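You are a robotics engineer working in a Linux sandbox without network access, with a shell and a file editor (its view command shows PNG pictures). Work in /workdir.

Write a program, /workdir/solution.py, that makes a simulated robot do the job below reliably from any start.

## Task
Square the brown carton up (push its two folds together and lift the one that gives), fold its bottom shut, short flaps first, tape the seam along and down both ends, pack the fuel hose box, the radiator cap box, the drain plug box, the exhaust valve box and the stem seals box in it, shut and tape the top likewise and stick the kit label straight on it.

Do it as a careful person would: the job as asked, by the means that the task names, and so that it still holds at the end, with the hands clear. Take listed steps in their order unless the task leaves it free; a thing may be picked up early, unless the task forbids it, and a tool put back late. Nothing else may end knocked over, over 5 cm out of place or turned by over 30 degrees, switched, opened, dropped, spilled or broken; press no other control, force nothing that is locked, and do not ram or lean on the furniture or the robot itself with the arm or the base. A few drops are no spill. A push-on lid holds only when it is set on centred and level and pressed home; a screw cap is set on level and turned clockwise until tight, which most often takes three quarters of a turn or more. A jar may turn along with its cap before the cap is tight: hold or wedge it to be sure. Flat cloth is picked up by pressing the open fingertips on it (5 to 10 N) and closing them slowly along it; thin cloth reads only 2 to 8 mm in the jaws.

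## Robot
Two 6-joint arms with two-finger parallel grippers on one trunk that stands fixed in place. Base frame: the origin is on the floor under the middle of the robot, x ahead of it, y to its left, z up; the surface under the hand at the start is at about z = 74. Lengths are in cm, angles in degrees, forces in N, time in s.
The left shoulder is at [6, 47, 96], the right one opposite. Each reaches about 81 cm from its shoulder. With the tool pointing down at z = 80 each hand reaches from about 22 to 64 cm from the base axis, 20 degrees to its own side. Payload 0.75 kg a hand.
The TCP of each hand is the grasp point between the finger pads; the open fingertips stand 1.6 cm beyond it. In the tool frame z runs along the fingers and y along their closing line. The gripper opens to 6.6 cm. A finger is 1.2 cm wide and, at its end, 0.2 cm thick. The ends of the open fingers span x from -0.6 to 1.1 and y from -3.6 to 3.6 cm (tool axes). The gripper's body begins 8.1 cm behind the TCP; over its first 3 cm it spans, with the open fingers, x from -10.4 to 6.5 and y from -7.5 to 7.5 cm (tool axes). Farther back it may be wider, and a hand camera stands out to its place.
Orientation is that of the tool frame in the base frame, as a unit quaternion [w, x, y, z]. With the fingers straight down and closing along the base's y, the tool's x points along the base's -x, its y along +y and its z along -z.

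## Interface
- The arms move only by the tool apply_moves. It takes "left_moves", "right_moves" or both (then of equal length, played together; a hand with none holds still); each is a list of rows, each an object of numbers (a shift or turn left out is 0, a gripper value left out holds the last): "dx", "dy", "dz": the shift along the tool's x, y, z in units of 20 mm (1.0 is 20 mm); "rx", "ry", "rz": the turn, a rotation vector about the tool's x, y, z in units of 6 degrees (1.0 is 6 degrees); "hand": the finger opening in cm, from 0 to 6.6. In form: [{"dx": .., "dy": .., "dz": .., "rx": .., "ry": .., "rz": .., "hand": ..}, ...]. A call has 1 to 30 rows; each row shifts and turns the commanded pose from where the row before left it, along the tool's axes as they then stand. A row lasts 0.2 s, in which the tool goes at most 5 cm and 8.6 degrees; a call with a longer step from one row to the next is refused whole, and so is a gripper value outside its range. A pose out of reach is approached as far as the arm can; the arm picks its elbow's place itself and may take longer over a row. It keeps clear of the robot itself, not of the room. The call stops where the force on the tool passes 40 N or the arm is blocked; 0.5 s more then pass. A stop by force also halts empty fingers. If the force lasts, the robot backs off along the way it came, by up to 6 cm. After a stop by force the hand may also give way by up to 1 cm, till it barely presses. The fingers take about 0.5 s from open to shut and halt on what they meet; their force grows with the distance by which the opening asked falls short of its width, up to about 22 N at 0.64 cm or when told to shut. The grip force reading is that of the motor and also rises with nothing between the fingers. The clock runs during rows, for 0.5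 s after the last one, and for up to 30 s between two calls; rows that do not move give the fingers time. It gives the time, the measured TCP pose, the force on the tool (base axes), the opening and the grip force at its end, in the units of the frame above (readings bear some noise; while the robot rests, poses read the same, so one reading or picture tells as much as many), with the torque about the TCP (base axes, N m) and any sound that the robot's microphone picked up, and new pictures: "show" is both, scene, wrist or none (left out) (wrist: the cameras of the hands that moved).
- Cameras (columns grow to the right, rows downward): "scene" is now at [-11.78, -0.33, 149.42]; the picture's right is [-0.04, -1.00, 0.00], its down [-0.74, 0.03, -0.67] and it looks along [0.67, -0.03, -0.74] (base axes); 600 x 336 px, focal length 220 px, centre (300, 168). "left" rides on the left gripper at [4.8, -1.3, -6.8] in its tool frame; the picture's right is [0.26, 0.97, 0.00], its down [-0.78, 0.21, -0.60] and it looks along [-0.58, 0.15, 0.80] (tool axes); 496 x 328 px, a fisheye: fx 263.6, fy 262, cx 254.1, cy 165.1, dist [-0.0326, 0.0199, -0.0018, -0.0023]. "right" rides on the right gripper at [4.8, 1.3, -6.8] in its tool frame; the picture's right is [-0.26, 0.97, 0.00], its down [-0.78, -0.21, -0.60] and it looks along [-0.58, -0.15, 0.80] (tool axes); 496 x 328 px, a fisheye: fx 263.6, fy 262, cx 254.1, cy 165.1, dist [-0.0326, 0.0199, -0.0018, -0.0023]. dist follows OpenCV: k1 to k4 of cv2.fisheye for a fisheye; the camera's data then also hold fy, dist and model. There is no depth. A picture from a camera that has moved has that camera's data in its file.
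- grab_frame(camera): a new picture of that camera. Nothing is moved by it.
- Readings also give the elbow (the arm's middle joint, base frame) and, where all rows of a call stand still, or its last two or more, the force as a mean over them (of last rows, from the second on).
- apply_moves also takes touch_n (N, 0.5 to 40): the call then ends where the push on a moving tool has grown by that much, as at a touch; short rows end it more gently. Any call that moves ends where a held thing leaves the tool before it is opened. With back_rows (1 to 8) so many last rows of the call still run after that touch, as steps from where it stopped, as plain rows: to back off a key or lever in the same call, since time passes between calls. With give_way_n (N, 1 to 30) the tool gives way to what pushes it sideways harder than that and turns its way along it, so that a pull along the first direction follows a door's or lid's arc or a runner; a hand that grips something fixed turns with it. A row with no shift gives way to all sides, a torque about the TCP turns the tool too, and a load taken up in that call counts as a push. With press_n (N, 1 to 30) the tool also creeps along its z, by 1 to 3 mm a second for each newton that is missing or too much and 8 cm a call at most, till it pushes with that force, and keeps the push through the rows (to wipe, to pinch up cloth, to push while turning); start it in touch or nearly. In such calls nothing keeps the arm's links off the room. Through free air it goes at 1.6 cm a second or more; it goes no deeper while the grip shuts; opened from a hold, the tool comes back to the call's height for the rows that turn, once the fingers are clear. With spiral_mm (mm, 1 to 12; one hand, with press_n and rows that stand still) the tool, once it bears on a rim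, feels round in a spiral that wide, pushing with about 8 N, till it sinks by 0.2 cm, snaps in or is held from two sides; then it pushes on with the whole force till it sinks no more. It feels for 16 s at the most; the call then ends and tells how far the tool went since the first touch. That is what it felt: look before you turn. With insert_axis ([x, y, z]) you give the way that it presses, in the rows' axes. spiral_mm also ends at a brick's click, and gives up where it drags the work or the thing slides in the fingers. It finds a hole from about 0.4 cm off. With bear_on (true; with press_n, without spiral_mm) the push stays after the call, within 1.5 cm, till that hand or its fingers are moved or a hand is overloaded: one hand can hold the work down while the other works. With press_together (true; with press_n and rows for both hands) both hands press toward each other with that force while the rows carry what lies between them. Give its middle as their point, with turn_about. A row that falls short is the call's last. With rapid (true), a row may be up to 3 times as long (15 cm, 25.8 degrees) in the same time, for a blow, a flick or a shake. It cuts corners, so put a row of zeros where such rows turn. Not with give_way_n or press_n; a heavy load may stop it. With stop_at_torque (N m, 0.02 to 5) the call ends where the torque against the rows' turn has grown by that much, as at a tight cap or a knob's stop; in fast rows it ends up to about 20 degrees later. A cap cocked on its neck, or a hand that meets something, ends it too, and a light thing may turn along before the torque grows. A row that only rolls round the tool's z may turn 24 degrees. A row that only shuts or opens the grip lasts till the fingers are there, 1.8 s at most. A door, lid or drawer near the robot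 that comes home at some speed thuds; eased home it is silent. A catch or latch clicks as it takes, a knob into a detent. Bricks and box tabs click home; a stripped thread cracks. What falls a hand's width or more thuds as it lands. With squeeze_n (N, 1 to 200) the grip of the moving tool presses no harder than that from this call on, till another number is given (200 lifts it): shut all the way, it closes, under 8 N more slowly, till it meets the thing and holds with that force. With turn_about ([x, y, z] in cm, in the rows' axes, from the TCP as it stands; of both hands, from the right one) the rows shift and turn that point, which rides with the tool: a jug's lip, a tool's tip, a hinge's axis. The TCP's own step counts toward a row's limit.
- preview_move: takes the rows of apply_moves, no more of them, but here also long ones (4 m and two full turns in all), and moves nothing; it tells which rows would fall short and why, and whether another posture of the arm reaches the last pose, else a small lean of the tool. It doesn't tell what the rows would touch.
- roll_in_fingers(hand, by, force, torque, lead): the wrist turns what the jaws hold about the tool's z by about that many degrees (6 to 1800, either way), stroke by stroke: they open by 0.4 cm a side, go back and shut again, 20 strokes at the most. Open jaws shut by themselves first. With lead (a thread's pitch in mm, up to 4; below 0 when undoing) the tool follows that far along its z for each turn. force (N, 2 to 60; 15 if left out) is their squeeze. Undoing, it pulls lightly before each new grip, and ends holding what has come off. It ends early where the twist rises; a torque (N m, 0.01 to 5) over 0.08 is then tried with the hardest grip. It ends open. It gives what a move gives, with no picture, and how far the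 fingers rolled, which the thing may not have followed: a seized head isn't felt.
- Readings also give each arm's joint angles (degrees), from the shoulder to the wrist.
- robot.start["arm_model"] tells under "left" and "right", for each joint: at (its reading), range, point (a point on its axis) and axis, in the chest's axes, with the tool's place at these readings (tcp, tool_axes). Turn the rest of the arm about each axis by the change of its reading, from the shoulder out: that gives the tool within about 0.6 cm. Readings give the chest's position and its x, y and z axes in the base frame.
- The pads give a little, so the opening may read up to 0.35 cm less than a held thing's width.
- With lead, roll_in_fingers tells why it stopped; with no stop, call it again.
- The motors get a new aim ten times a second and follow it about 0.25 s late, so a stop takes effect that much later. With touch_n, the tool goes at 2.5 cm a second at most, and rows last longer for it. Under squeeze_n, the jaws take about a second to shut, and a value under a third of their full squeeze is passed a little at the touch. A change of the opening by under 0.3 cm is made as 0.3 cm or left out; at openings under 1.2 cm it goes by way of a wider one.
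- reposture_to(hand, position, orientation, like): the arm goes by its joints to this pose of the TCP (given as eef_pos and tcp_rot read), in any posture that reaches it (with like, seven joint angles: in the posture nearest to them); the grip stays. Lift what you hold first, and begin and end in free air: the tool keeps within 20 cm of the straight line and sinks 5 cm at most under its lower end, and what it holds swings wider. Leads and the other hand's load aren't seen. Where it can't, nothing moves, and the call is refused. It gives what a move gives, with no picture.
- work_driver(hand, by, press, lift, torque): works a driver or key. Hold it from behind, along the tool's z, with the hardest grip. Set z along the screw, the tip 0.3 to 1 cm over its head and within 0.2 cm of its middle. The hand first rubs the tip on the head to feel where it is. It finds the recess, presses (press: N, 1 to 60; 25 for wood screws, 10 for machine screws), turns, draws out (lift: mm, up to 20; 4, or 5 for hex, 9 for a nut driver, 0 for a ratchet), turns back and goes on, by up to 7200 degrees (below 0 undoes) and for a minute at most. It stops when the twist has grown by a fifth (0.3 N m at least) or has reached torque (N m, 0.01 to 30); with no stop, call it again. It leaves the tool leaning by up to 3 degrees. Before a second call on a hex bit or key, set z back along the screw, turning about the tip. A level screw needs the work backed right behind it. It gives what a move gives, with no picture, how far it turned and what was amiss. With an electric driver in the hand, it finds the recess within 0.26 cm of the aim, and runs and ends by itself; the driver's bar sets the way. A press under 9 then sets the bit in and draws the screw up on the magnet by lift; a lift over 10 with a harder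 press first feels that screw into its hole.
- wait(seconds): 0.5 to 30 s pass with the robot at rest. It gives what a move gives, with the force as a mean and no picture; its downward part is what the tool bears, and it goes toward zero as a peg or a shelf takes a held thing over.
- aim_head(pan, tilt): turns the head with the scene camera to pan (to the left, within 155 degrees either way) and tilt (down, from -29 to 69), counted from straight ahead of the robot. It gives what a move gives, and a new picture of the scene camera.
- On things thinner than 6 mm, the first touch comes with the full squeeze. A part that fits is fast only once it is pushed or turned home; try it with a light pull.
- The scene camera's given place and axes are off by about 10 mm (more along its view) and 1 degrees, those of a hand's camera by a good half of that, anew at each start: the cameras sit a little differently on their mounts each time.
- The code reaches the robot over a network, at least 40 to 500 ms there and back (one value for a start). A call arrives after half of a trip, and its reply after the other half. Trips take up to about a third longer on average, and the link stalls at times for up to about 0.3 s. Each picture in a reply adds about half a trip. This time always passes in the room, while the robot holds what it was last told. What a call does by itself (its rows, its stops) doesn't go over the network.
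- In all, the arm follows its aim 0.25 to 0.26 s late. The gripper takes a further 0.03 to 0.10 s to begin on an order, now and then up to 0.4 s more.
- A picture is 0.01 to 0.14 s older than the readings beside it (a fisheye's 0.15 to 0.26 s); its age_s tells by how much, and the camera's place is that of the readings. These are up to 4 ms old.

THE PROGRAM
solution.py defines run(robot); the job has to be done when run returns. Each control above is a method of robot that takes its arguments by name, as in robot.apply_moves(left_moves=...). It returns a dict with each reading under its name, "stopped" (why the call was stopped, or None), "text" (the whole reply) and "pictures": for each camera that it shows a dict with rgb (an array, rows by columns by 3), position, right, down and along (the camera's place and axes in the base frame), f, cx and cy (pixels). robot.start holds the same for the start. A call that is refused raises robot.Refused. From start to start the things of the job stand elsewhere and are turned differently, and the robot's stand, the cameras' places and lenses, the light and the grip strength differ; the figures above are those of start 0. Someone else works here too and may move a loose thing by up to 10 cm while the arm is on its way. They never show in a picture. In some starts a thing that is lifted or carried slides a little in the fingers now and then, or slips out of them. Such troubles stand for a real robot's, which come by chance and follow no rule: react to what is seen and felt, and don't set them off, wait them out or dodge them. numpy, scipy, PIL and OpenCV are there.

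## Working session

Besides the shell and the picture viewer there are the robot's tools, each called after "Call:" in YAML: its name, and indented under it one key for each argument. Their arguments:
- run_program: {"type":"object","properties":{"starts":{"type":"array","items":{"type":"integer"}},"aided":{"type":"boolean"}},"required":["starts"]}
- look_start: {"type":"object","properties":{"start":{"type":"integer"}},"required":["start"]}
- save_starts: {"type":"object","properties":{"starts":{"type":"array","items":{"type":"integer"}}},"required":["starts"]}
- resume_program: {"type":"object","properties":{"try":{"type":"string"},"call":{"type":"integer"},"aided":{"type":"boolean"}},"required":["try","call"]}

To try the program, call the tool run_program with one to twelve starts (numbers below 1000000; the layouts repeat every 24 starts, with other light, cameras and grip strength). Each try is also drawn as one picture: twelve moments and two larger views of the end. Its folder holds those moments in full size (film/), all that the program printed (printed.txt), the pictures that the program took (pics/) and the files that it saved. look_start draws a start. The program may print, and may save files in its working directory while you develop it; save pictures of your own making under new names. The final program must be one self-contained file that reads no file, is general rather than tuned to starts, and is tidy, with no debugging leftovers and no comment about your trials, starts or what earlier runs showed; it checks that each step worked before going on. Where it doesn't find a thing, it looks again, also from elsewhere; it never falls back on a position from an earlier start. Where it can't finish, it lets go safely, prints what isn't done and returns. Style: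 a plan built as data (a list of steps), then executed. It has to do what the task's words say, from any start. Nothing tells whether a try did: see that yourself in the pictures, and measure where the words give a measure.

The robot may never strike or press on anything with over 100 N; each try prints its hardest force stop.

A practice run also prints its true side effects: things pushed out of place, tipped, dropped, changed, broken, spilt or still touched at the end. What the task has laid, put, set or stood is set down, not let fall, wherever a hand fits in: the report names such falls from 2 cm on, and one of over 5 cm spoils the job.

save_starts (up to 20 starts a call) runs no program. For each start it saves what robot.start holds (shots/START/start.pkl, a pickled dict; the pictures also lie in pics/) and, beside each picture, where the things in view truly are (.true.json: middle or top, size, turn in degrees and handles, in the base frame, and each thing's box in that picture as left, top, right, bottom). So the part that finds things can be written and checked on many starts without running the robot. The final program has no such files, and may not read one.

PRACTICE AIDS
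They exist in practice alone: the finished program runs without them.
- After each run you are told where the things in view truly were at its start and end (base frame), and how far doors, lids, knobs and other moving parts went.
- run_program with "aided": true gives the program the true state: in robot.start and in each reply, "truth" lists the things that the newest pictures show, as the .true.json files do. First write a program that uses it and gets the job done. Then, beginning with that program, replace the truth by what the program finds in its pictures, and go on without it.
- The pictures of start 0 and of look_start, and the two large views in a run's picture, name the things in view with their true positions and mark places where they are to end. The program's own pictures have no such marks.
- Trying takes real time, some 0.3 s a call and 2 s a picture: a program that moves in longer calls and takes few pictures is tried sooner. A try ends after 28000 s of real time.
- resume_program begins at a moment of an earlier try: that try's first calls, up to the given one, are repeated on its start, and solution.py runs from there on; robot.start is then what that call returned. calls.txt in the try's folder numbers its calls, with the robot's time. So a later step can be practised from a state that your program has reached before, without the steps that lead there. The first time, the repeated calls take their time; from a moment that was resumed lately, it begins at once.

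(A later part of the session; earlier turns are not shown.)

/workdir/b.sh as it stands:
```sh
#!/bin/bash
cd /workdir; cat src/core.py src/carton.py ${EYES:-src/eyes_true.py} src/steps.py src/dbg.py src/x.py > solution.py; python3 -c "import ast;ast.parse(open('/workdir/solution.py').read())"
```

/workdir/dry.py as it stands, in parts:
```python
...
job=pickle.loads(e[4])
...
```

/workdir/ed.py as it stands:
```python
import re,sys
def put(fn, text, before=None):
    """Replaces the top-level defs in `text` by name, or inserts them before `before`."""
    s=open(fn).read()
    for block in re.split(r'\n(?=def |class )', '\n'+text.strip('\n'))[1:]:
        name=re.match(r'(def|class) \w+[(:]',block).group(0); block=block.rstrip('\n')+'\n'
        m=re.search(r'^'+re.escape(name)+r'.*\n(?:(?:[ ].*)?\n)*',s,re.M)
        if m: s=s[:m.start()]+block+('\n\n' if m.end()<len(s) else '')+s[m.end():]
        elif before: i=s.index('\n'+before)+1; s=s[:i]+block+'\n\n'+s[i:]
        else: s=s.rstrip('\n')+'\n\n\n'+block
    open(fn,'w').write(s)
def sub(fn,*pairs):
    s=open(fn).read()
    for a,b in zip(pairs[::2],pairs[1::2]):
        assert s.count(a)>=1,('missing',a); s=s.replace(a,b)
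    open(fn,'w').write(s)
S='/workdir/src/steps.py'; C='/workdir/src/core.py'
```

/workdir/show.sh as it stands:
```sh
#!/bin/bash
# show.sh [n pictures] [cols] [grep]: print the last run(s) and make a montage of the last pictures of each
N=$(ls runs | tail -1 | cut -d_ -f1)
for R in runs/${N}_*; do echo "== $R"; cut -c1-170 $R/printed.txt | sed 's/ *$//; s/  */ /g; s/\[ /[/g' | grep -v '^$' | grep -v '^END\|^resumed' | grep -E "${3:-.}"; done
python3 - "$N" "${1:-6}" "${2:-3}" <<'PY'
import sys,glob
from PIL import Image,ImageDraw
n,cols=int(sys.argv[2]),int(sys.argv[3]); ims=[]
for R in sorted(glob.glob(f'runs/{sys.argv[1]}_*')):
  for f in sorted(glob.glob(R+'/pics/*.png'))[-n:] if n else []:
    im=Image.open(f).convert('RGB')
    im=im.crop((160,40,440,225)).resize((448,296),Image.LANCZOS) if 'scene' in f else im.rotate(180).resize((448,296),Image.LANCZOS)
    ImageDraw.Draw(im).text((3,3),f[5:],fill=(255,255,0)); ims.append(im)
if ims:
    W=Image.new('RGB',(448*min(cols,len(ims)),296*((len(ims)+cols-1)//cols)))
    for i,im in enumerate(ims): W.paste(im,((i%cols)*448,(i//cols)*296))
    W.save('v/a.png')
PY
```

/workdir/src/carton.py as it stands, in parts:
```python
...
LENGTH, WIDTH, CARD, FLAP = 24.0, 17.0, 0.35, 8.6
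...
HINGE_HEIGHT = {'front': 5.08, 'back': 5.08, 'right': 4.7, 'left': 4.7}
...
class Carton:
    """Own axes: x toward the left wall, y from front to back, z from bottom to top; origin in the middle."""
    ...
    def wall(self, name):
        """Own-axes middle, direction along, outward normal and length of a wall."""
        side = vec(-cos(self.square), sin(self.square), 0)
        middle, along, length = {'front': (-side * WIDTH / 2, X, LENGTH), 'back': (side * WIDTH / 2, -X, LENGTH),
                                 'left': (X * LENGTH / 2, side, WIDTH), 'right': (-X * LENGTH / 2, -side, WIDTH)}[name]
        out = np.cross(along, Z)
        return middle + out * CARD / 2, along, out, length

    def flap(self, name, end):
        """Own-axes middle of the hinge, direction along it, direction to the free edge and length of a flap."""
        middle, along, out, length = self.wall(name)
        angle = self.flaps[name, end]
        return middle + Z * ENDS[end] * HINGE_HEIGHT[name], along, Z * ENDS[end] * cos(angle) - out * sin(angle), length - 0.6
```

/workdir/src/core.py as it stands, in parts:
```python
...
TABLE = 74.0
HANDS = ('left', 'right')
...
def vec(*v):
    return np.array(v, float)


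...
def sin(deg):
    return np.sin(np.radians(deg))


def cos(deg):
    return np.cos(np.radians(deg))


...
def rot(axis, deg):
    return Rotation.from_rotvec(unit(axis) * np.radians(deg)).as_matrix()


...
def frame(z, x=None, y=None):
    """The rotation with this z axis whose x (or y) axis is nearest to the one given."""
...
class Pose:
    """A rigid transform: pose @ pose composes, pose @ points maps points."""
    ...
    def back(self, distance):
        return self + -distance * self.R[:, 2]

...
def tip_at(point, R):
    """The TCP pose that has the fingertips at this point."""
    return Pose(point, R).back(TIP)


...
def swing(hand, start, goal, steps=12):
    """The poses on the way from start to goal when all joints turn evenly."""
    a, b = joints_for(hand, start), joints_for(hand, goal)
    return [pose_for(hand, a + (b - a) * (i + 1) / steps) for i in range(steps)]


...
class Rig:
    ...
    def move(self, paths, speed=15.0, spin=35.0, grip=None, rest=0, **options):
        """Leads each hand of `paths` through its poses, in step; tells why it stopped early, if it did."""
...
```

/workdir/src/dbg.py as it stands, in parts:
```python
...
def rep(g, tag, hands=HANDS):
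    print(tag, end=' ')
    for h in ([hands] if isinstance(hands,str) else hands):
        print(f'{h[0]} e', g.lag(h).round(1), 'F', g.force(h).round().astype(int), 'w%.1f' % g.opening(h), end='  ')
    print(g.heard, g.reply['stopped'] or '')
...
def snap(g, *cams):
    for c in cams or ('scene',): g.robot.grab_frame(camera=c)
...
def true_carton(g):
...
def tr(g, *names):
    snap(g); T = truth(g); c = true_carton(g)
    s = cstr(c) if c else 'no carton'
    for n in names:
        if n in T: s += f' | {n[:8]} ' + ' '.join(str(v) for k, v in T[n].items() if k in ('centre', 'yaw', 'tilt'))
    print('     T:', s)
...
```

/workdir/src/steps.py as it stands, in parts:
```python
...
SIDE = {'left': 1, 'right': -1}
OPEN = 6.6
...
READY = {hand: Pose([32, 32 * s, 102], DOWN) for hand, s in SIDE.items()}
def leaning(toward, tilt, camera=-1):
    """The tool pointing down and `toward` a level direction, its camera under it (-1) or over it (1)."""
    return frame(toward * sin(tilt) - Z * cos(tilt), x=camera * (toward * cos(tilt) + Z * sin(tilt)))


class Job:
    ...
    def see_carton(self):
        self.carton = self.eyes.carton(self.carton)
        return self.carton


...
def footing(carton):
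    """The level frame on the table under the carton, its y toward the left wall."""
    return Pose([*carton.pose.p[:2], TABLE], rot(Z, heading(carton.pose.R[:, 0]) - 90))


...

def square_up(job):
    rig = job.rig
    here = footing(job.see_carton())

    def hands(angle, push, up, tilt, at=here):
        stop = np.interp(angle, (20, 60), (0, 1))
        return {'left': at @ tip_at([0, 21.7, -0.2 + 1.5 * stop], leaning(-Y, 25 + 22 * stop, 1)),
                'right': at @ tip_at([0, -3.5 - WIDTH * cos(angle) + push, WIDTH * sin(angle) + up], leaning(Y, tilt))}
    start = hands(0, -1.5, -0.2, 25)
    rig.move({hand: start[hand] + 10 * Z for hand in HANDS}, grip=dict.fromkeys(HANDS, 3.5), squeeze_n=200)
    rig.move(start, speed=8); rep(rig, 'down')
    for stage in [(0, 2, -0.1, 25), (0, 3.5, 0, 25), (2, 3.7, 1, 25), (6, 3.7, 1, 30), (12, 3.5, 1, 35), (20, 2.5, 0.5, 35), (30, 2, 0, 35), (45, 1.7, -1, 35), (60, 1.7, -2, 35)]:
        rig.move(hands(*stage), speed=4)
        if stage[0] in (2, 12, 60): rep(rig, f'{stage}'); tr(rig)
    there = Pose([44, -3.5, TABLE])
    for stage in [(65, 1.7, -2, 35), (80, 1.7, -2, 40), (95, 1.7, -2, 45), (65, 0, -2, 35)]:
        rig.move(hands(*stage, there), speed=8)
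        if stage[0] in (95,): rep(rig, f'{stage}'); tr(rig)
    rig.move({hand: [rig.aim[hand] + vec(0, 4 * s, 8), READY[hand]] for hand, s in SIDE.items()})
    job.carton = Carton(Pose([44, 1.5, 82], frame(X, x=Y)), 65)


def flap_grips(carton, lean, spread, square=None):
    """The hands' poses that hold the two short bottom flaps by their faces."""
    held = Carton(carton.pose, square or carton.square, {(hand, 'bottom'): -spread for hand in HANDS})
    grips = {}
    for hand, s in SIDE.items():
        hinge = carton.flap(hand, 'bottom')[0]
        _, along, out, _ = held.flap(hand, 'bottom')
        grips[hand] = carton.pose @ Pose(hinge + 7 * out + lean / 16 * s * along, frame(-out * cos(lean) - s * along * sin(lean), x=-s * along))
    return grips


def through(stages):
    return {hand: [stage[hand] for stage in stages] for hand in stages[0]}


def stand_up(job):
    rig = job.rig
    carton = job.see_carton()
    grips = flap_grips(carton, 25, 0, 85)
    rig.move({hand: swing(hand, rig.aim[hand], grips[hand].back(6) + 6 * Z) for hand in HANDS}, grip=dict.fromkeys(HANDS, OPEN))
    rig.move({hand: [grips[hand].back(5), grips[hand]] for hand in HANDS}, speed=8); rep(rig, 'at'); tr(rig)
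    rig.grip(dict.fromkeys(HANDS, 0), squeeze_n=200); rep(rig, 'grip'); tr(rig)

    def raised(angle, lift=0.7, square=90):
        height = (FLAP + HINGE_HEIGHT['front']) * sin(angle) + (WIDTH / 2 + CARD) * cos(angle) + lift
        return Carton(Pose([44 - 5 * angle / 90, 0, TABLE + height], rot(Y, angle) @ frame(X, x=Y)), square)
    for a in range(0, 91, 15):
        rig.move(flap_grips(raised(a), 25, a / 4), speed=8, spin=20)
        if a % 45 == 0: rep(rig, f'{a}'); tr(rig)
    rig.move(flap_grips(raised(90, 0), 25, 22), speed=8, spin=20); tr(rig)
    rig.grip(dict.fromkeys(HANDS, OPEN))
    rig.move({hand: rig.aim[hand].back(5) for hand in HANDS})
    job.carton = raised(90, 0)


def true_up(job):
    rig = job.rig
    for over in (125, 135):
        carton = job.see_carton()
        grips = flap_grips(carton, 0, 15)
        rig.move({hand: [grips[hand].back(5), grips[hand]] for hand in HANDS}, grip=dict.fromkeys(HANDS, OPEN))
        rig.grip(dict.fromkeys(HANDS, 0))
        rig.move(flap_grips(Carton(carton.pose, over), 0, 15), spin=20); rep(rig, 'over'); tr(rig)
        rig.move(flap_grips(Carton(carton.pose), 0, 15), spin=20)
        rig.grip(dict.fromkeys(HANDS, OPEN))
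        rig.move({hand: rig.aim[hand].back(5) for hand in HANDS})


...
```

View /workdir/v/a.png

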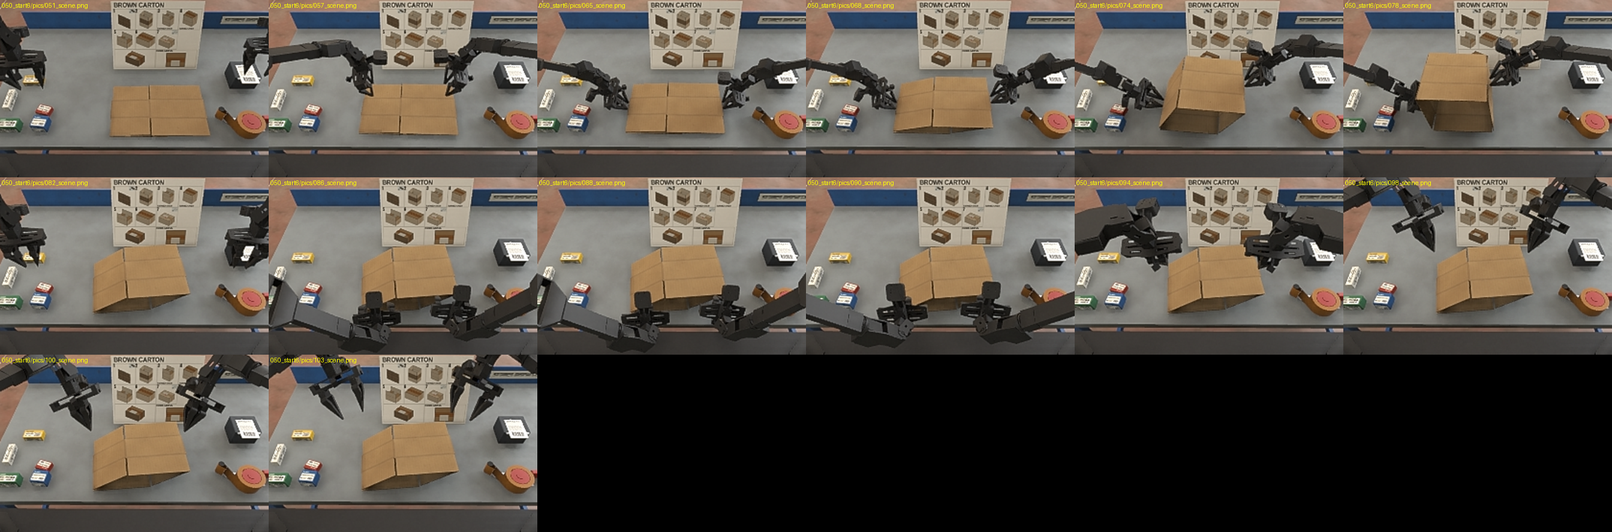

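```bash
cd /workdir && cat > src/x.py <<'E'
UNTIL='square'
def extra(job):
    rig = job.rig
    here = footing(job.see_carton())
    def sq():
        snap(rig); return round(true_carton(rig).square)
    def hands(angle, push, up, tilt, at=here):
        stop = np.interp(angle, (20, 60), (0, 1))
        return {'left': at @ tip_at([0, 21.7, -0.2 + 1.5 * stop], leaning(-Y, 25 + 22 * stop, 1)),
                'right': at @ tip_at([0, -3.5 - WIDTH * cos(angle) + push, WIDTH * sin(angle) + up], leaning(Y, tilt))}
    start = hands(0, -1.5, -0.2, 25)
    rig.move({hand: start[hand] + 10 * Z for hand in HANDS}, grip=dict.fromkeys(HANDS, 3.5), squeeze_n=200)
    rig.move(start, speed=8)
    for stage in [(0, 2, -0.1, 25), (0, 3.5, 0, 25), (2, 3.7, 1, 25), (6, 3.7, 1, 30), (12, 3.5, 1, 35), (20, 2.5, 0.5, 35), (30, 2, 0, 35), (45, 1.7, -1, 35)]:
        rig.move(hands(*stage), speed=4)
    for a,w in [(55,0),(55,10),(55,30),(85,0),(85,10),(85,30),(85,30)]:
        rig.move(through([hands(b,1.7,-2,40) for b in np.linspace(45,a,3)]), speed=8)
        if w: rig.robot.wait(seconds=w)
        print(a,w,'held',sq(),end=' ')
        rig.move({'right':[hands(b,-1,-1,45)['right'] for b in np.linspace(a,20,5)]}, speed=12); print('rest',sq(),end=' ')
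        rig.robot.wait(seconds=5); print(sq())
E
./b.sh
```

```text
(no output)
```

Call:
run_program:
  starts: [6,30,5,10]
  aided: true

```text
start 6: the program ran to its end; ended at 305 s after 105 calls; force stops 0; side effects: kit seals is still touched; picture: runs/051_start6/film.png
truly, at the start (base frame, cm): brown carton middle [43.5, -1.5, 74.2], turned -90.0 degrees; fuel hose box middle [44.0, 20.5, 76.0], turned -93.0 degrees; brown carton inside top [39.0, -1.5, 82.8], turned -90.0 degrees; radiator cap box middle [34.8, 38.8, 76.0], turned -96.0 degrees; drain plug box middle [62.0, 18.9, 75.3], turned -63.0 degrees; exhaust valve box middle [52.5, 25.9, 75.4], turned 75.0 degrees; stem seals box middle [42.1, 39.4, 75.1], turned 74.0 degrees; kit label middle [58.5, -50.5, 81.5], turned -90.0 degrees; brown carton back bottom flap middle [34.1, -18.5, 75.2], turned to 0.0 degrees (shut 90.0, open 0.0); brown carton front bottom flap middle [34.1, -1.5, 74.2], turned to 0.0 degrees (shut 90.0, open 0.0); brown carton back wall middle [43.5, -18.5, 75.2], turned to 178.0 degrees (shut 90.0, open 0.0); brown carton left bottom flap middle [34.5, 2.0, 74.9], turned to 0.0 degrees (shut 90.0, open 0.0); brown carton left wall middle [43.5, 2.0, 74.9], turned to 2.0 degrees (shut 90.0, open 0.0); brown carton back top flap middle [52.9, -18.5, 75.2], turned to 0.0 degrees (shut 90.0, open 0.0); brown carton front top flap middle [52.9, -1.5, 74.2], turned to 0.0 degrees (shut 90.0, open 0.0); brown carton left top flap middle [52.5, 2.0, 74.9], turned to 0.0 degrees (shut 90.0, open 0.0)
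truly, at the end (base frame, cm): brown carton middle [45.0, 6.8, 74.2], turned -91.0 degrees; fuel hose box middle [34.0, 52.2, 76.0], turned -89.0 degrees; brown carton inside top [40.5, 6.9, 82.8], turned -91.0 degrees; radiator cap box middle [34.8, 38.8, 76.0], turned -96.0 degrees; drain plug box middle [60.1, 48.6, 75.3], turned -89.0 degrees; exhaust valve box middle [47.9, 56.2, 75.4], turned -178.0 degrees; stem seals box middle [40.9, 39.1, 75.1], turned 75.0 degrees; kit label middle [58.5, -50.5, 81.5], turned -90.0 degrees; brown carton left wall middle [45.0, 10.5, 75.9], turned to 9.1 degrees (shut 90.0, open 0.0); brown carton right wall middle [44.5, -13.6, 75.5], turned to 9.1 degrees (shut 90.0, open 0.0); brown carton left bottom flap middle [36.0, 10.6, 75.9], turned to 0.0 degrees (shut 90.0, open 0.0); brown carton left top flap middle [54.0, 10.3, 75.9], turned to 0.0 degrees (shut 90.0, open 0.0); brown carton right top flap middle [53.5, -13.8, 75.5], turned to -0.0 degrees (shut 90.0, open 0.0); brown carton back wall middle [44.6, -10.0, 77.3], turned to 170.9 degrees (shut 90.0, open 0.0); brown carton right bottom flap middle [35.5, -13.4, 75.5], turned to -0.0 degrees (shut 90.0, open 0.0); brown carton back top flap middle [54.0, -10.2, 77.3], turned to 0.0 degrees (shut 90.0, open 0.0)
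truly, parts that move: brown carton back bottom flap turns from 90 (shut) to 0 (open) degrees: 0 at the start, 0 to 0 on the way, 0 at the end; brown carton front bottom flap turns from 90 (shut) to 0 (open) degrees: 0 at the start, 0 to 0.4 on the way, 0.4 at the end; brown carton back wall turns from 90 (shut) to 0 (open) degrees: 178 at the start, 123.5 to 178 on the way, 170.9 at the end; brown carton left bottom flap turns from 90 (shut) to 0 (open) degrees: 0 at the start, 0 to 0 on the way, 0 at the end; brown carton left wall turns from 90 (shut) to 0 (open) degrees: 2 at the start, 2 to 56.5 on the way, 9.1 at the end; brown carton back top flap turns from 90 (shut) to 0 (open) degrees: 0 at the start, 0 to 0 on the way, 0 at the end; brown carton front top flap turns from 90 (shut) to 0 (open) degrees: 0 at the start, 0 to 0.1 on the way, 0.1 at the end; brown carton left top flap turns from 90 (shut) to 0 (open) degrees: 0 at the start, 0 to 0 on the way, 0 at the end

start 30: the program ran to its end; ended at 314 s after 101 calls; force stops 0; side effects: kit seals is still touched; picture: runs/051_start30/film.png
truly, at the start (base frame, cm): brown carton middle [43.5, -1.5, 74.2], turned -90.0 degrees; fuel hose box middle [44.0, 20.5, 76.0], turned -93.0 degrees; brown carton inside top [39.0, -1.5, 82.8], turned -90.0 degrees; radiator cap box middle [34.8, 38.8, 76.0], turned -96.0 degrees; drain plug box middle [62.0, 18.9, 75.3], turned -62.0 degrees; exhaust valve box middle [52.5, 25.9, 75.4], turned 75.0 degrees; stem seals box middle [42.1, 39.4, 75.1], turned 74.0 degrees; kit label middle [58.5, -50.5, 81.5], turned -90.0 degrees; brown carton front bottom flap middle [34.1, -1.5, 74.2], turned to 0.0 degrees (shut 90.0, open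 0.0); brown carton left bottom flap middle [34.5, 2.0, 74.9], turned to 0.0 degrees (shut 90.0, open 0.0); brown carton back bottom flap middle [34.1, -18.5, 75.2], turned to 0.0 degrees (shut 90.0, open 0.0); brown carton left wall middle [43.5, 2.0, 74.9], turned to 2.0 degrees (shut 90.0, open 0.0); brown carton back wall middle [43.5, -18.5, 75.2], turned to 178.0 degrees (shut 90.0, open 0.0); brown carton left top flap middle [52.5, 2.0, 74.9], turned to 0.0 degrees (shut 90.0, open 0.0); brown carton front top flap middle [52.9, -1.5, 74.2], turned to 0.0 degrees (shut 90.0, open 0.0); brown carton back top flap middle [52.9, -18.5, 75.2], turned to 0.0 degrees (shut 90.0, open 0.0)
truly, at the end (base frame, cm): brown carton middle [44.8, 6.8, 74.2], turned -91.0 degrees; fuel hose box middle [34.1, 52.4, 76.0], turned -89.0 degrees; brown carton inside top [40.4, 6.9, 82.8], turned -91.0 degrees; radiator cap box middle [34.8, 38.8, 76.0], turned -96.0 degrees; drain plug box middle [60.1, 48.4, 75.3], turned -89.0 degrees; exhaust valve box middle [47.7, 56.2, 75.4], turned -176.0 degrees; stem seals box middle [41.8, 39.4, 75.1], turned 75.0 degrees; kit label middle [58.5, -50.5, 81.5], turned -90.0 degrees; brown carton left wall middle [44.9, 10.4, 75.9], turned to 9.4 degrees (shut 90.0, open 0.0); brown carton right wall middle [44.6, -13.6, 75.6], turned to 9.3 degrees (shut 90.0, open 0.0); brown carton left top flap middle [53.9, 10.3, 75.9], turned to 0.0 degrees (shut 90.0, open 0.0); brown carton left bottom flap middle [35.9, 10.6, 75.9], turned to 0.1 degrees (shut 90.0, open 0.0); brown carton right top flap middle [53.6, -13.7, 75.6], turned to -0.0 degrees (shut 90.0, open 0.0); brown carton back wall middle [44.6, -10.0, 77.3], turned to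 170.7 degrees (shut 90.0, open 0.0); brown carton right bottom flap middle [35.6, -13.5, 75.6], turned to -0.0 degrees (shut 90.0, open 0.0); brown carton back top flap middle [54.0, -10.1, 77.3], turned to 0.0 degrees (shut 90.0, open 0.0)
truly, parts that move: brown carton front bottom flap turns from 90 (shut) to 0 (open) degrees: 0 at the start, 0 to 0 on the way, 0 at the end; brown carton left bottom flap turns from 90 (shut) to 0 (open) degrees: 0 at the start, 0 to 0.1 on the way, 0.1 at the end; brown carton back bottom flap turns from 90 (shut) to 0 (open) degrees: 0 at the start, 0 to 0 on the way, 0 at the end; brown carton left wall turns from 90 (shut) to 0 (open) degrees: 2 at the start, 2 to 56.1 on the way, 9.4 at the end; brown carton back wall turns from 90 (shut) to 0 (open) degrees: 178 at the start, 124 to 178 on the way, 170.7 at the end; brown carton left top flap turns from 90 (shut) to 0 (open) degrees: 0 at the start, 0 to 0 on the way, 0 at the end; brown carton front top flap turns from 90 (shut) to 0 (open) degrees: 0 at the start, 0 to 0.2 on the way, 0.2 at the end; brown carton back top flap turns from 90 (shut) to 0 (open) degrees: 0 at the start, 0 to 0 on the way, 0 at the end

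start 5: the program ran to its end; ended at 304 s after 101 calls; force stops 0; side effects: none; picture: runs/051_start5/film.png
truly, at the start (base frame, cm): brown carton middle [38.5, 8.5, 74.2], turned -90.0 degrees; fuel hose box middle [31.5, 28.2, 76.0], turned 21.0 degrees; brown carton inside top [34.0, 8.5, 82.8], turned -90.0 degrees; radiator cap box middle [42.8, 32.2, 76.0], turned 180.0 degrees; drain plug box middle [57.0, 28.3, 75.3], turned -42.0 degrees; exhaust valve box middle [46.1, 44.4, 75.4], turned -96.0 degrees; stem seals box middle [26.6, 38.4, 75.1], turned 62.0 degrees; kit label middle [53.5, -40.5, 81.5], turned -90.0 degrees; brown carton back bottom flap middle [29.1, -8.5, 75.2], turned to 0.0 degrees (shut 90.0, open 0.0); brown carton back wall middle [38.5, -8.5, 75.2], turned to 178.0 degrees (shut 90.0, open 0.0); brown carton front bottom flap middle [29.1, 8.5, 74.2], turned to 0.0 degrees (shut 90.0, open 0.0); brown carton left bottom flap middle [29.5, 12.0, 74.9], turned to 0.0 degrees (shut 90.0, open 0.0); brown carton left wall middle [38.5, 12.0, 74.9], turned to 2.0 degrees (shut 90.0, open 0.0); brown carton back top flap middle [47.9, -8.5, 75.2], turned to 0.0 degrees (shut 90.0, open 0.0); brown carton front top flap middle [47.9, 8.5, 74.2], turned to 0.0 degrees (shut 90.0, open 0.0); brown carton left top flap middle [47.5, 12.0, 74.9], turned to 0.0 degrees (shut 90.0, open 0.0)
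truly, at the end (base frame, cm): brown carton middle [43.8, 14.2, 74.2], turned -93.0 degrees; fuel hose box middle [58.3, 44.3, 76.0], turned 1.0 degrees; brown carton inside top [39.3, 14.4, 82.8], turned -93.0 degrees; radiator cap box middle [56.2, 54.3, 76.0], turned -179.0 degrees; drain plug box middle [36.0, 54.1, 75.3], turned 2.0 degrees; exhaust valve box middle [48.0, 43.7, 75.4], turned -96.0 degrees; stem seals box middle [26.6, 38.4, 75.1], turned 62.0 degrees; kit label middle [53.5, -40.5, 81.5], turned -90.0 degrees; brown carton left wall middle [44.0, 17.9, 76.4], turned to 12.5 degrees (shut 90.0, open 0.0); brown carton right wall middle [42.7, -6.1, 76.0], turned to 12.5 degrees (shut 90.0, open 0.0); brown carton left top flap middle [52.9, 17.5, 76.4], turned to -0.3 degrees (shut 90.0, open 0.0); brown carton left bottom flap middle [35.0, 18.4, 76.4], turned to 0.1 degrees (shut 90.0, open 0.0); brown carton right top flap middle [51.7, -6.6, 76.1], turned to 0.5 degrees (shut 90.0, open 0.0); brown carton back wall middle [42.9, -2.4, 78.2], turned to 167.5 degrees (shut 90.0, open 0.0); brown carton right bottom flap middle [33.7, -5.6, 76.0], turned to -0.0 degrees (shut 90.0, open 0.0); brown carton back top flap middle [52.3, -2.9, 78.2], turned to 0.0 degrees (shut 90.0, open 0.0)
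truly, parts that move: brown carton back bottom flap turns from 90 (shut) to 0 (open) degrees: 0 at the start, 0 to 0 on the way, 0 at the end; brown carton back wall turns from 90 (shut) to 0 (open) degrees: 178 at the start, 121.4 to 178 on the way, 167.5 at the end; brown carton front bottom flap turns from 90 (shut) to 0 (open) degrees: 0 at the start, 0 to 0 on the way, 0 at the end; brown carton left bottom flap turns from 90 (shut) to 0 (open) degrees: 0 at the start, 0 to 0.1 on the way, 0.1 at the end; brown carton left wall turns from 90 (shut) to 0 (open) degrees: 2 at the start, 2 to 58.6 on the way, 12.5 at the end; brown carton back top flap turns from 90 (shut) to 0 (open) degrees: 0 at the start, 0 to 0 on the way, 0 at the end; brown carton front top flap turns from 90 (shut) to 0 (open) degrees: 0 at the start, 0 to 0.9 on the way, 0.8 at the end; brown carton left top flap turns from 90 (shut) to 0 (open) degrees: 0 at the start, -0.5 to 0 on the way, -0.3 at the end

start 10: the program ran to its end; ended at 342 s after 101 calls; force stops 1, the hardest at 40 N; side effects: none; picture: runs/051_start10/film.png
truly, at the start (base frame, cm): brown carton middle [38.5, -1.5, 74.2], turned -90.0 degrees; fuel hose box middle [57.8, 19.4, 76.0], turned -55.0 degrees; brown carton inside top [34.0, -1.5, 82.8], turned -90.0 degrees; radiator cap box middle [46.7, 39.3, 76.0], turned -6.0 degrees; drain plug box middle [28.4, 23.8, 75.3], turned 175.0 degrees; exhaust valve box middle [44.6, 22.2, 75.4], turned -15.0 degrees; stem seals box middle [30.8, 40.0, 75.1], turned -112.0 degrees; kit label middle [53.5, -50.5, 81.5], turned -90.0 degrees; brown carton back bottom flap middle [29.1, -18.5, 75.2], turned to 0.0 degrees (shut 90.0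, open 0.0); brown carton back wall middle [38.5, -18.5, 75.2], turned to 178.0 degrees (shut 90.0, open 0.0); brown carton front bottom flap middle [29.1, -1.5, 74.2], turned to 0.0 degrees (shut 90.0, open 0.0); brown carton left bottom flap middle [29.5, 2.0, 74.9], turned to 0.0 degrees (shut 90.0, open 0.0); brown carton left wall middle [38.5, 2.0, 74.9], turned to 2.0 degrees (shut 90.0, open 0.0); brown carton back top flap middle [47.9, -18.5, 75.2], turned to 0.0 degrees (shut 90.0, open 0.0); brown carton front top flap middle [47.9, -1.5, 74.2], turned to 0.0 degrees (shut 90.0, open 0.0); brown carton left top flap middle [47.5, 2.0, 74.9], turned to 0.0 degrees (shut 90.0, open 0.0)
truly, at the end (base frame, cm): fuel hose box middle [52.2, 53.8, 76.0], turned -1.0 degrees; brown carton inside top [41.0, 6.6, 82.8], turned -94.0 degrees; radiator cap box middle [46.8, 39.4, 76.0], turned -6.0 degrees; drain plug box middle [60.1, 44.0, 75.3], turned 178.0 degrees; exhaust valve box middle [36.0, 55.7, 75.4], turned -2.0 degrees; stem seals box middle [30.8, 40.0, 75.1], turned -112.0 degrees; kit label middle [53.5, -50.5, 81.5], turned -90.0 degrees; brown carton left wall middle [45.7, 10.1, 76.8], turned to 15.5 degrees (shut 90.0, open 0.0); brown carton right wall middle [43.9, -13.9, 76.5], turned to 15.5 degrees (shut 90.0, open 0.0); brown carton left bottom flap middle [36.7, 10.8, 76.8], turned to -0.0 degrees (shut 90.0, open 0.0); brown carton right top flap middle [52.8, -14.6, 76.4], turned to -0.1 degrees (shut 90.0, open 0.0); brown carton back wall middle [44.1, -10.0, 79.1], turned to 164.5 degrees (shut 90.0, open 0.0); brown carton right bottom flap middle [34.9, -13.2, 76.5], turned to 0.4 degrees (shut 90.0, open 0.0); brown carton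 left top flap middle [54.7, 9.5, 76.8], turned to 0.1 degrees (shut 90.0, open 0.0); brown carton back top flap middle [53.5, -10.8, 79.1], turned to 0.1 degrees (shut 90.0, open 0.0); brown carton front bottom flap middle [36.0, 7.0, 74.2], turned to 0.9 degrees (shut 90.0, open 0.0)
truly, parts that move: brown carton back bottom flap turns from 90 (shut) to 0 (open) degrees: 0 at the start, 0 to 0 on the way, 0 at the end; brown carton back wall turns from 90 (shut) to 0 (open) degrees: 178 at the start, 115.6 to 178 on the way, 164.5 at the end; brown carton front bottom flap turns from 90 (shut) to 0 (open) degrees: 0 at the start, 0 to 1.1 on the way, 0.9 at the end; brown carton left bottom flap turns from 90 (shut) to 0 (open) degrees: 0 at the start, -0.2 to 0 on the way, -0 at the end; brown carton left wall turns from 90 (shut) to 0 (open) degrees: 2 at the start, 2 to 64.4 on the way, 15.5 at the end; brown carton back top flap turns from 90 (shut) to 0 (open) degrees: 0 at the start, 0 to 0.1 on the way, 0.1 at the end; brown carton front top flap turns from 90 (shut) to 0 (open) degrees: 0 at the start, 0 to 0.8 on the way, 0.8 at the end; brown carton left top flap turns from 90 (shut) to 0 (open) degrees: 0 at the start, 0 to 0.1 on the way, 0.1 at the end
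```

```bash
cd /workdir && ./show.sh 0 1 'held|TROU|!!'; cut -c1-150 runs/026*/printed.txt | grep T: | sed 's/.*bot/bot/' | tr '\n' ' '; cut -c1-150 runs/016*/printed.txt | grep T: | sed 's/.*sq/sq/; s/bot.*//' | tr '\n' ' '
```

```text
== runs/051_start10
 !! stop at call 48 stopped in row 2 (right hand): the force on the tool passed its limit at 40 N (the reading
55 0 held 64 rest 16 16
55 10 held 16 rest 16 16
55 30 held 16 rest 16 16
85 0 held 16 rest 16 16
85 10 held 16 rest 16 16
85 30 held 16 rest 16 16
85 30 held 16 rest 16 16
== runs/051_start30
55 0 held 56 rest 9 9
55 10 held 9 rest 9 9
55 30 held 9 rest 9 9
85 0 held 9 rest 9 9
85 10 held 9 rest 9 9
85 30 held 9 rest 9 9
85 30 held 9 rest 9 9
== runs/051_start5
55 0 held 59 rest 12 12
55 10 held 12 rest 12 12
55 30 held 12 rest 12 12
85 0 held 12 rest 12 12
85 10 held 12 rest 12 12
85 30 held 12 rest 12 12
85 30 held 12 rest 12 12
== runs/051_start6
55 0 held 56 rest 9 9
55 10 held 9 rest 9 9
55 30 held 9 rest 9 9
85 0 held 9 rest 9 9
85 10 held 9 rest 9 9
85 30 held 9 rest 9 9
85 30 held 9 rest 9 9
bot[f0 r74 b0 l67] top[r0] bot[f0 r136 b0 l125] top[r0 l0] bot[f0 r93 b0 l70] top[r0] bot[f0 r135 b0 l128] top[r0 l0] bot[f0 r90 b0 l73] top[r0] bot[f0 r134 l128] top[r0 l0] bot[f0 r91 b0 l74] top[r0] bot[f0 r133 l129] top[r0 l0] bot[f0 r91 b0 l76] top[r0] bot[f0 r130 b0 l132] top[r0 l0] bot[f0 r79 b0 l80] top[r0] bot[f0 r129 b0 l133] top[r0 l0] bot[f0 r79 b0 l80] top[r0] bot[f0 r148 b0 l153] top[r0 l0] bot[f0 r95 b0 l95] top[r0] bot[f0 r166 l159] top[r0 l0] bot[f0 r91 b0 l91] top[r0] bot[f0 r166 b0 l160] top[r0 l0] bot[f0 r96 b0 l94] top[r0] bot[r164 b0 l159] top[r0 l0] bot[f0 r98 b-0 l96] top[r0] sq 68.3  sq 68.3  sq 104.8  sq 69.1  sq 69.0  sq 121.2  sq 87.7  sq 81.4  sq 135.0  sq 101.1  sq 93.2  
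```

```bash
cd /workdir && python3 - <<'E'
from ed import *
put(S,'''
def stand_up(job):
    rig = job.rig
    carton = job.see_carton()
    hinge, along = carton.flap('back', 'bottom')[:2]
    start = Pose(carton.pose @ (hinge - 5.5 * along), footing(carton).R)

    def holding(hinge, rise):
        out = vec(-cos(rise), 0, sin(rise))
        return hinge @ Pose(7 * out, frame(-out * cos(25) - Y * sin(25), x=Y))
    grip = holding(start, 35)
    near = Pose(holding(start, 0).p, grip.R)
    rig.move({'left': swing('left', rig.aim['left'], near.back(6) + 3 * Z)}, grip={'left': OPEN})
    rig.move({'left': [near.back(3) + -2 * X, near]}, speed=8); rep(rig, 'at', 'left'); tr(rig)
    rig.move({'left': grip}, speed=8)
    rig.grip({'left': 0}, squeeze_n=200); rep(rig, 'grip', 'left'); tr(rig)
    for x, z, rise in [(37, 20, 50), (38, 25, 95), (41, 22.3, 95), (46.5, 18.8, 95)]:
        rig.move({'left': holding(Pose([x, 0, TABLE + z]), rise)}, speed=8, spin=25); tr(rig)
    rig.grip({'left': OPEN})
    rig.move({'left': [rig.aim['left'].back(5), READY['left'] + 6 * Z]})
    job.carton = Carton(Pose([39, 0, 87.6], frame(-Z, x=Y)), 58)
''')
sub(S,"    rig.move({hand: [rig.aim[hand] + vec(0, 4 * s, 8), READY[hand]]","    rig.move(through([hands(angle, 0, -1, 35, there) for angle in (50, 35, 25)]), speed=8)\n    rig.move({hand: [rig.aim[hand] + vec(0, 3 * s, 2), rig.aim[hand] + vec(0, 4 * s, 10), READY[hand]]",
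"Pose([44, 1.5, 82], frame(X, x=Y)), 65)","Pose([44, -2, 78.8], frame(X, x=Y)), 31)",
"rig.move({hand: [grips[hand].back(5), grips[hand]] for hand in HANDS}, grip","rig.move({hand: [READY[hand] + 6 * Z, grips[hand].back(6), grips[hand]] for hand in HANDS}, grip")
E
cat > src/x.py <<'E'
def extra(job): tr(job.rig)
E
sed -i 's/(448,296)/(400,264)/g; s/448/400/g; s/296/264/g; s/{2:-3}/{2:-4}/; s/{1:-6}/{1:-8}/' show.sh
./b.sh; ./dry.py 050 43
```

```text
DRY FAIL square the carton up the left hand cannot reach [44. 17. 86.] [  31.3   24.3   98.2   24.4   45.2 -177.4] ['square_up:473 rig.move({hand: start[hand] + 10 * Z for hand in HANDS}, grip=dict.fro']
```

Call:
resume_program:
  try: "050_start6"
  call: 43
  aided: true

```text
start 6: the program ran to its end; ended at 135 s after 35 calls; force stops 0; side effects: kit carton back bottom is still touched; picture: runs/052_start6/film.png
truly, at the start (base frame, cm): brown carton middle [43.5, -1.5, 74.2], turned -90.0 degrees; fuel hose box middle [44.0, 20.5, 76.0], turned -93.0 degrees; brown carton inside top [39.0, -1.5, 82.8], turned -90.0 degrees; radiator cap box middle [34.8, 38.8, 76.0], turned -96.0 degrees; drain plug box middle [62.0, 18.9, 75.3], turned -63.0 degrees; exhaust valve box middle [52.5, 25.9, 75.4], turned 75.0 degrees; stem seals box middle [42.1, 39.4, 75.1], turned 74.0 degrees; kit label middle [58.5, -50.5, 81.5], turned -90.0 degrees; brown carton back bottom flap middle [34.1, -18.5, 75.2], turned to 0.0 degrees (shut 90.0, open 0.0); brown carton front bottom flap middle [34.1, -1.5, 74.2], turned to 0.0 degrees (shut 90.0, open 0.0); brown carton back wall middle [43.5, -18.5, 75.2], turned to 178.0 degrees (shut 90.0, open 0.0); brown carton left bottom flap middle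 [34.5, 2.0, 74.9], turned to 0.0 degrees (shut 90.0, open 0.0); brown carton left wall middle [43.5, 2.0, 74.9], turned to 2.0 degrees (shut 90.0, open 0.0); brown carton back top flap middle [52.9, -18.5, 75.2], turned to 0.0 degrees (shut 90.0, open 0.0); brown carton front top flap middle [52.9, -1.5, 74.2], turned to 0.0 degrees (shut 90.0, open 0.0); brown carton left top flap middle [52.5, 2.0, 74.9], turned to 0.0 degrees (shut 90.0, open 0.0)
truly, at the end (base frame, cm): brown carton middle [29.3, 8.2, 90.6], turned -86.0 degrees; fuel hose box middle [33.9, 52.2, 76.0], turned -90.0 degrees; radiator cap box middle [34.8, 38.8, 76.0], turned -96.0 degrees; drain plug box middle [60.0, 48.6, 75.3], turned -89.0 degrees; exhaust valve box middle [47.8, 56.1, 75.4], turned -178.0 degrees; stem seals box middle [41.8, 39.3, 75.1], turned 71.0 degrees; kit label middle [58.5, -50.5, 81.5], turned -90.0 degrees; brown carton back bottom flap middle [41.4, -5.2, 98.6], turned to -2.6 degrees (shut 90.0, open 0.0); brown carton right bottom flap middle [36.3, -10.8, 98.3], turned to 0.0 degrees (shut 90.0, open 0.0); brown carton front bottom flap middle [30.0, 7.8, 100.0], turned to 0.3 degrees (shut 90.0, open 0.0); brown carton back wall middle [40.6, -4.7, 89.3], turned to 144.5 degrees (shut 90.0, open 0.0); brown carton left bottom flap middle [34.8, 13.4, 99.5], turned to 0.0 degrees (shut 90.0, open 0.0); brown carton right wall middle [35.7, -10.3, 89.3], turned to 35.5 degrees (shut 90.0, open 0.0); brown carton left wall middle [34.2, 13.8, 90.6], turned to 35.5 degrees (shut 90.0, open 0.0); brown carton back top flap middle [40.0, -4.3, 79.9], turned to -0.6 degrees (shut 90.0, open 0.0); brown carton right top flap middle [35.1, -9.8, 80.3], turned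 to 0.9 degrees (shut 90.0, open 0.0)
truly, parts that move: brown carton back bottom flap turns from 90 (shut) to 0 (open) degrees: 0 at the start, -11.7 to 0 on the way, -2.6 at the end; brown carton front bottom flap turns from 90 (shut) to 0 (open) degrees: 0 at the start, 0 to 0.3 on the way, 0.3 at the end; brown carton back wall turns from 90 (shut) to 0 (open) degrees: 178 at the start, 80.8 to 178 on the way, 144.5 at the end; brown carton left bottom flap turns from 90 (shut) to 0 (open) degrees: 0 at the start, 0 to 0 on the way, 0 at the end; brown carton left wall turns from 90 (shut) to 0 (open) degrees: 2 at the start, 2 to 99.2 on the way, 35.5 at the end; brown carton back top flap turns from 90 (shut) to 0 (open) degrees: 0 at the start, -0.6 to 0 on the way, -0.6 at the end; brown carton front top flap turns from 90 (shut) to 0 (open) degrees: 0 at the start, 0 to 2 on the way, 2 at the end; brown carton left top flap turns from 90 (shut) to 0 (open) degrees: 0 at the start, 0 to 0 on the way, 0 at the end
```

```bash
cd /workdir && ./show.sh 12
```

```text
== runs/052_start6
 T: p [44.4 -2.2 74.7] yaw 88 tilt 90 sq 2 B[] T[]
down l e [0. 0.2 0.4] F [-6 4 9] w3.4 r e [-0.1 -0. 0.2] F [-6 -4 8] w3.5
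(2, 3.7, 1, 25) l e [0.1 0.4 0.3] F [-9 10 16] w3.4 r e [1.1 -3. -1.1] F [1 -25 -4] w3.5
 T: p [44.8 -1.2 74.9] yaw 89 tilt 90 sq 4 B[] T[]
(12, 3.5, 1, 35) l e [0.3 0.6 0.3] F [-7 11 15] w3.5 r e [1. -2.2 -0.3] F [5 -20 1] w3.5
 T: p [44.9 -0.6 76.8] yaw 89 tilt 90 sq 17 B[] T[]
(60, 1.7, -2, 35) l e [0.8 0.6 0.5] F [3 7 18] w3.5 r e [1.1 -0.7 1.2] F [-5 -11 12] w3.5
 T: p [45. 3.4 82.6] yaw 88 tilt 90 sq 63 B[] T[]
(95, 1.7, -2, 45) l e [0.4 0.2 0.5] F [2 0 -2] w3.5 r e [0.1 -0.1 0.3] F [-4 -5 1] w3.5
 T: p [45.6 7.5 84.8] yaw 89 tilt 98 sq 99 B[] T[]
@65 t118 square the carton up
 T: p [45.4 -1.7 78.3] yaw 93 tilt 90 sq 28 B[] T[]
at l e [0.1 0.2 0.4] F [0 5 2] w6.6
 T: p [45.4 -1.7 78.3] yaw 93 tilt 90 sq 28 B[] T[]
grip l e [0.1 0. 0.5] F [-1 -1 -2] w0.3
 T: p [45.6 0.1 79.3] yaw 97 tilt 111 sq 2 B[b-12] T[]
 T: p [38.2 2.8 86.3] yaw 94 tilt 137 sq 22 B[b-4] T[]
 T: p [32.2 1.6 92.7] yaw 94 tilt 176 sq 36 B[b-3] T[]
 T: p [34.9 1.8 89.9] yaw 94 tilt 175 sq 36 B[b-3] T[]
TROUBLE the left hand cannot reach [45. 0. 101.] [43.6 54. 15.8 21.2 95.3 -40.5] ['stand_up:518', 'move:241', '_command:231']
```

View /workdir/v/a.png

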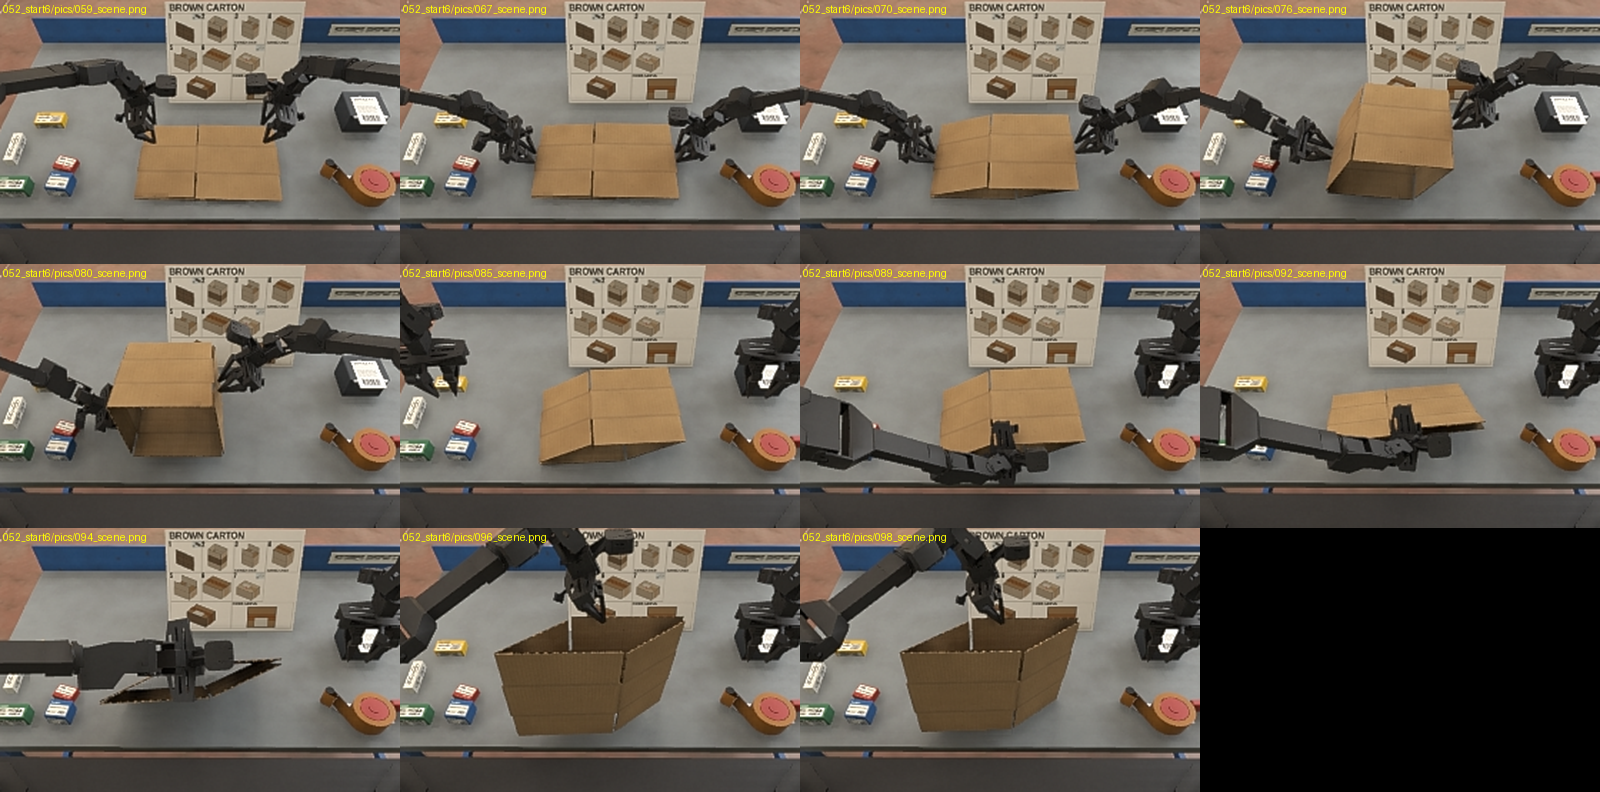

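```bash
cd /workdir && python3 - <<'E'
from ed import *
put(S,'''
def square_up(job):
    rig = job.rig
    here, there = footing(job.see_carton()), Pose([44, -3.5, TABLE])

    def hands(at, angle, push, up, tilt):
        return {'left': at @ tip_at([0, 21.7, 0], leaning(-Y, np.interp(angle, (55, 88), (25, 49)))),
                'right': at @ tip_at([0, -3.5 - WIDTH * cos(angle) + push, WIDTH * sin(angle) + up], leaning(Y, tilt))}
    start = hands(here, 0, -1.5, -0.1, 25)
    rig.move({hand: start[hand] + 10 * Z for hand in HANDS}, grip=dict.fromkeys(HANDS, 3.5), squeeze_n=200)
    rig.move(start, speed=8)
    rig.move(through([hands(here, *stage) for stage in [(0, 3.5, 0, 25), (2, 3.7, 1, 25), (6, 3.7, 1, 30), (12, 3.2, 1, 35),
                                                        (20, 2.3, 0.5, 35), (30, 1.7, 0, 35), (55, 1.2, -1, 35)]]), speed=3)
    rep(rig, '55'); tr(rig)
    rig.move(through([hands(there, angle, 1.2, -1.5, 15 + angle / 3) for angle in (55, 70, 80, 90)]), speed=8)
    rep(rig, '90'); tr(rig)
    rig.move(through([hands(there, angle, 0, -1, 35) for angle in (80, 65, 50, 35, 25)]), speed=10)
    rig.move({hand: [rig.aim[hand] + vec(0, 3 * s, 2), rig.aim[hand] + vec(0, 4 * s, 10), READY[hand]] for hand, s in SIDE.items()})
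    job.carton = Carton(Pose([44, -2, 78.8], frame(X, x=Y)), 31)

def stand_up(job):
    rig = job.rig
    carton = job.see_carton()
    ground = Pose(carton.pose @ carton.wall('front')[0], footing(carton).R)

    def hinge(square):
        return ground @ Pose([-HINGE_HEIGHT['back'], 5.5 - WIDTH * cos(square), WIDTH * sin(square) + CARD])

    def holding(hinge, rise, pitch):
        return hinge @ Pose(6.5 * vec(-cos(rise), 0, sin(rise)), frame(rot(Y, pitch) @ rot(Z, -30) @ X, x=Y))
    near = holding(hinge(carton.square), 0, 35)
    rig.move({'left': swing('left', rig.aim['left'], near.back(6) + 3 * Z)}, grip={'left': OPEN})
    rig.move({'left': [near.back(3) + -2 * X, near, holding(hinge(max(carton.square, 65)), 10, 15)]}, speed=8); tr(rig)
    rig.grip({'left': 0}, squeeze_n=200); rep(rig, 'grip', 'left'); tr(rig)
    for x, z, rise in [(39, 22.5, 30), (40, 24, 60), (43, 21.5, 82), (44, 18.8, 90)]:
        rig.move({'left': holding(Pose([x, 1, TABLE + z]), rise, rise)}, speed=8, spin=25); tr(rig)
    rig.grip({'left': OPEN})
    rig.move({'left': [rig.aim['left'] + vec(0, 6, 5.5), READY['left'] + 6 * Z]})
    job.carton = Carton(Pose([37, 0, 87.6], frame(-Z, x=Y)), 58)
''')
E
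./b.sh; ./dry.py 050 43
```

```text
dry ok
```

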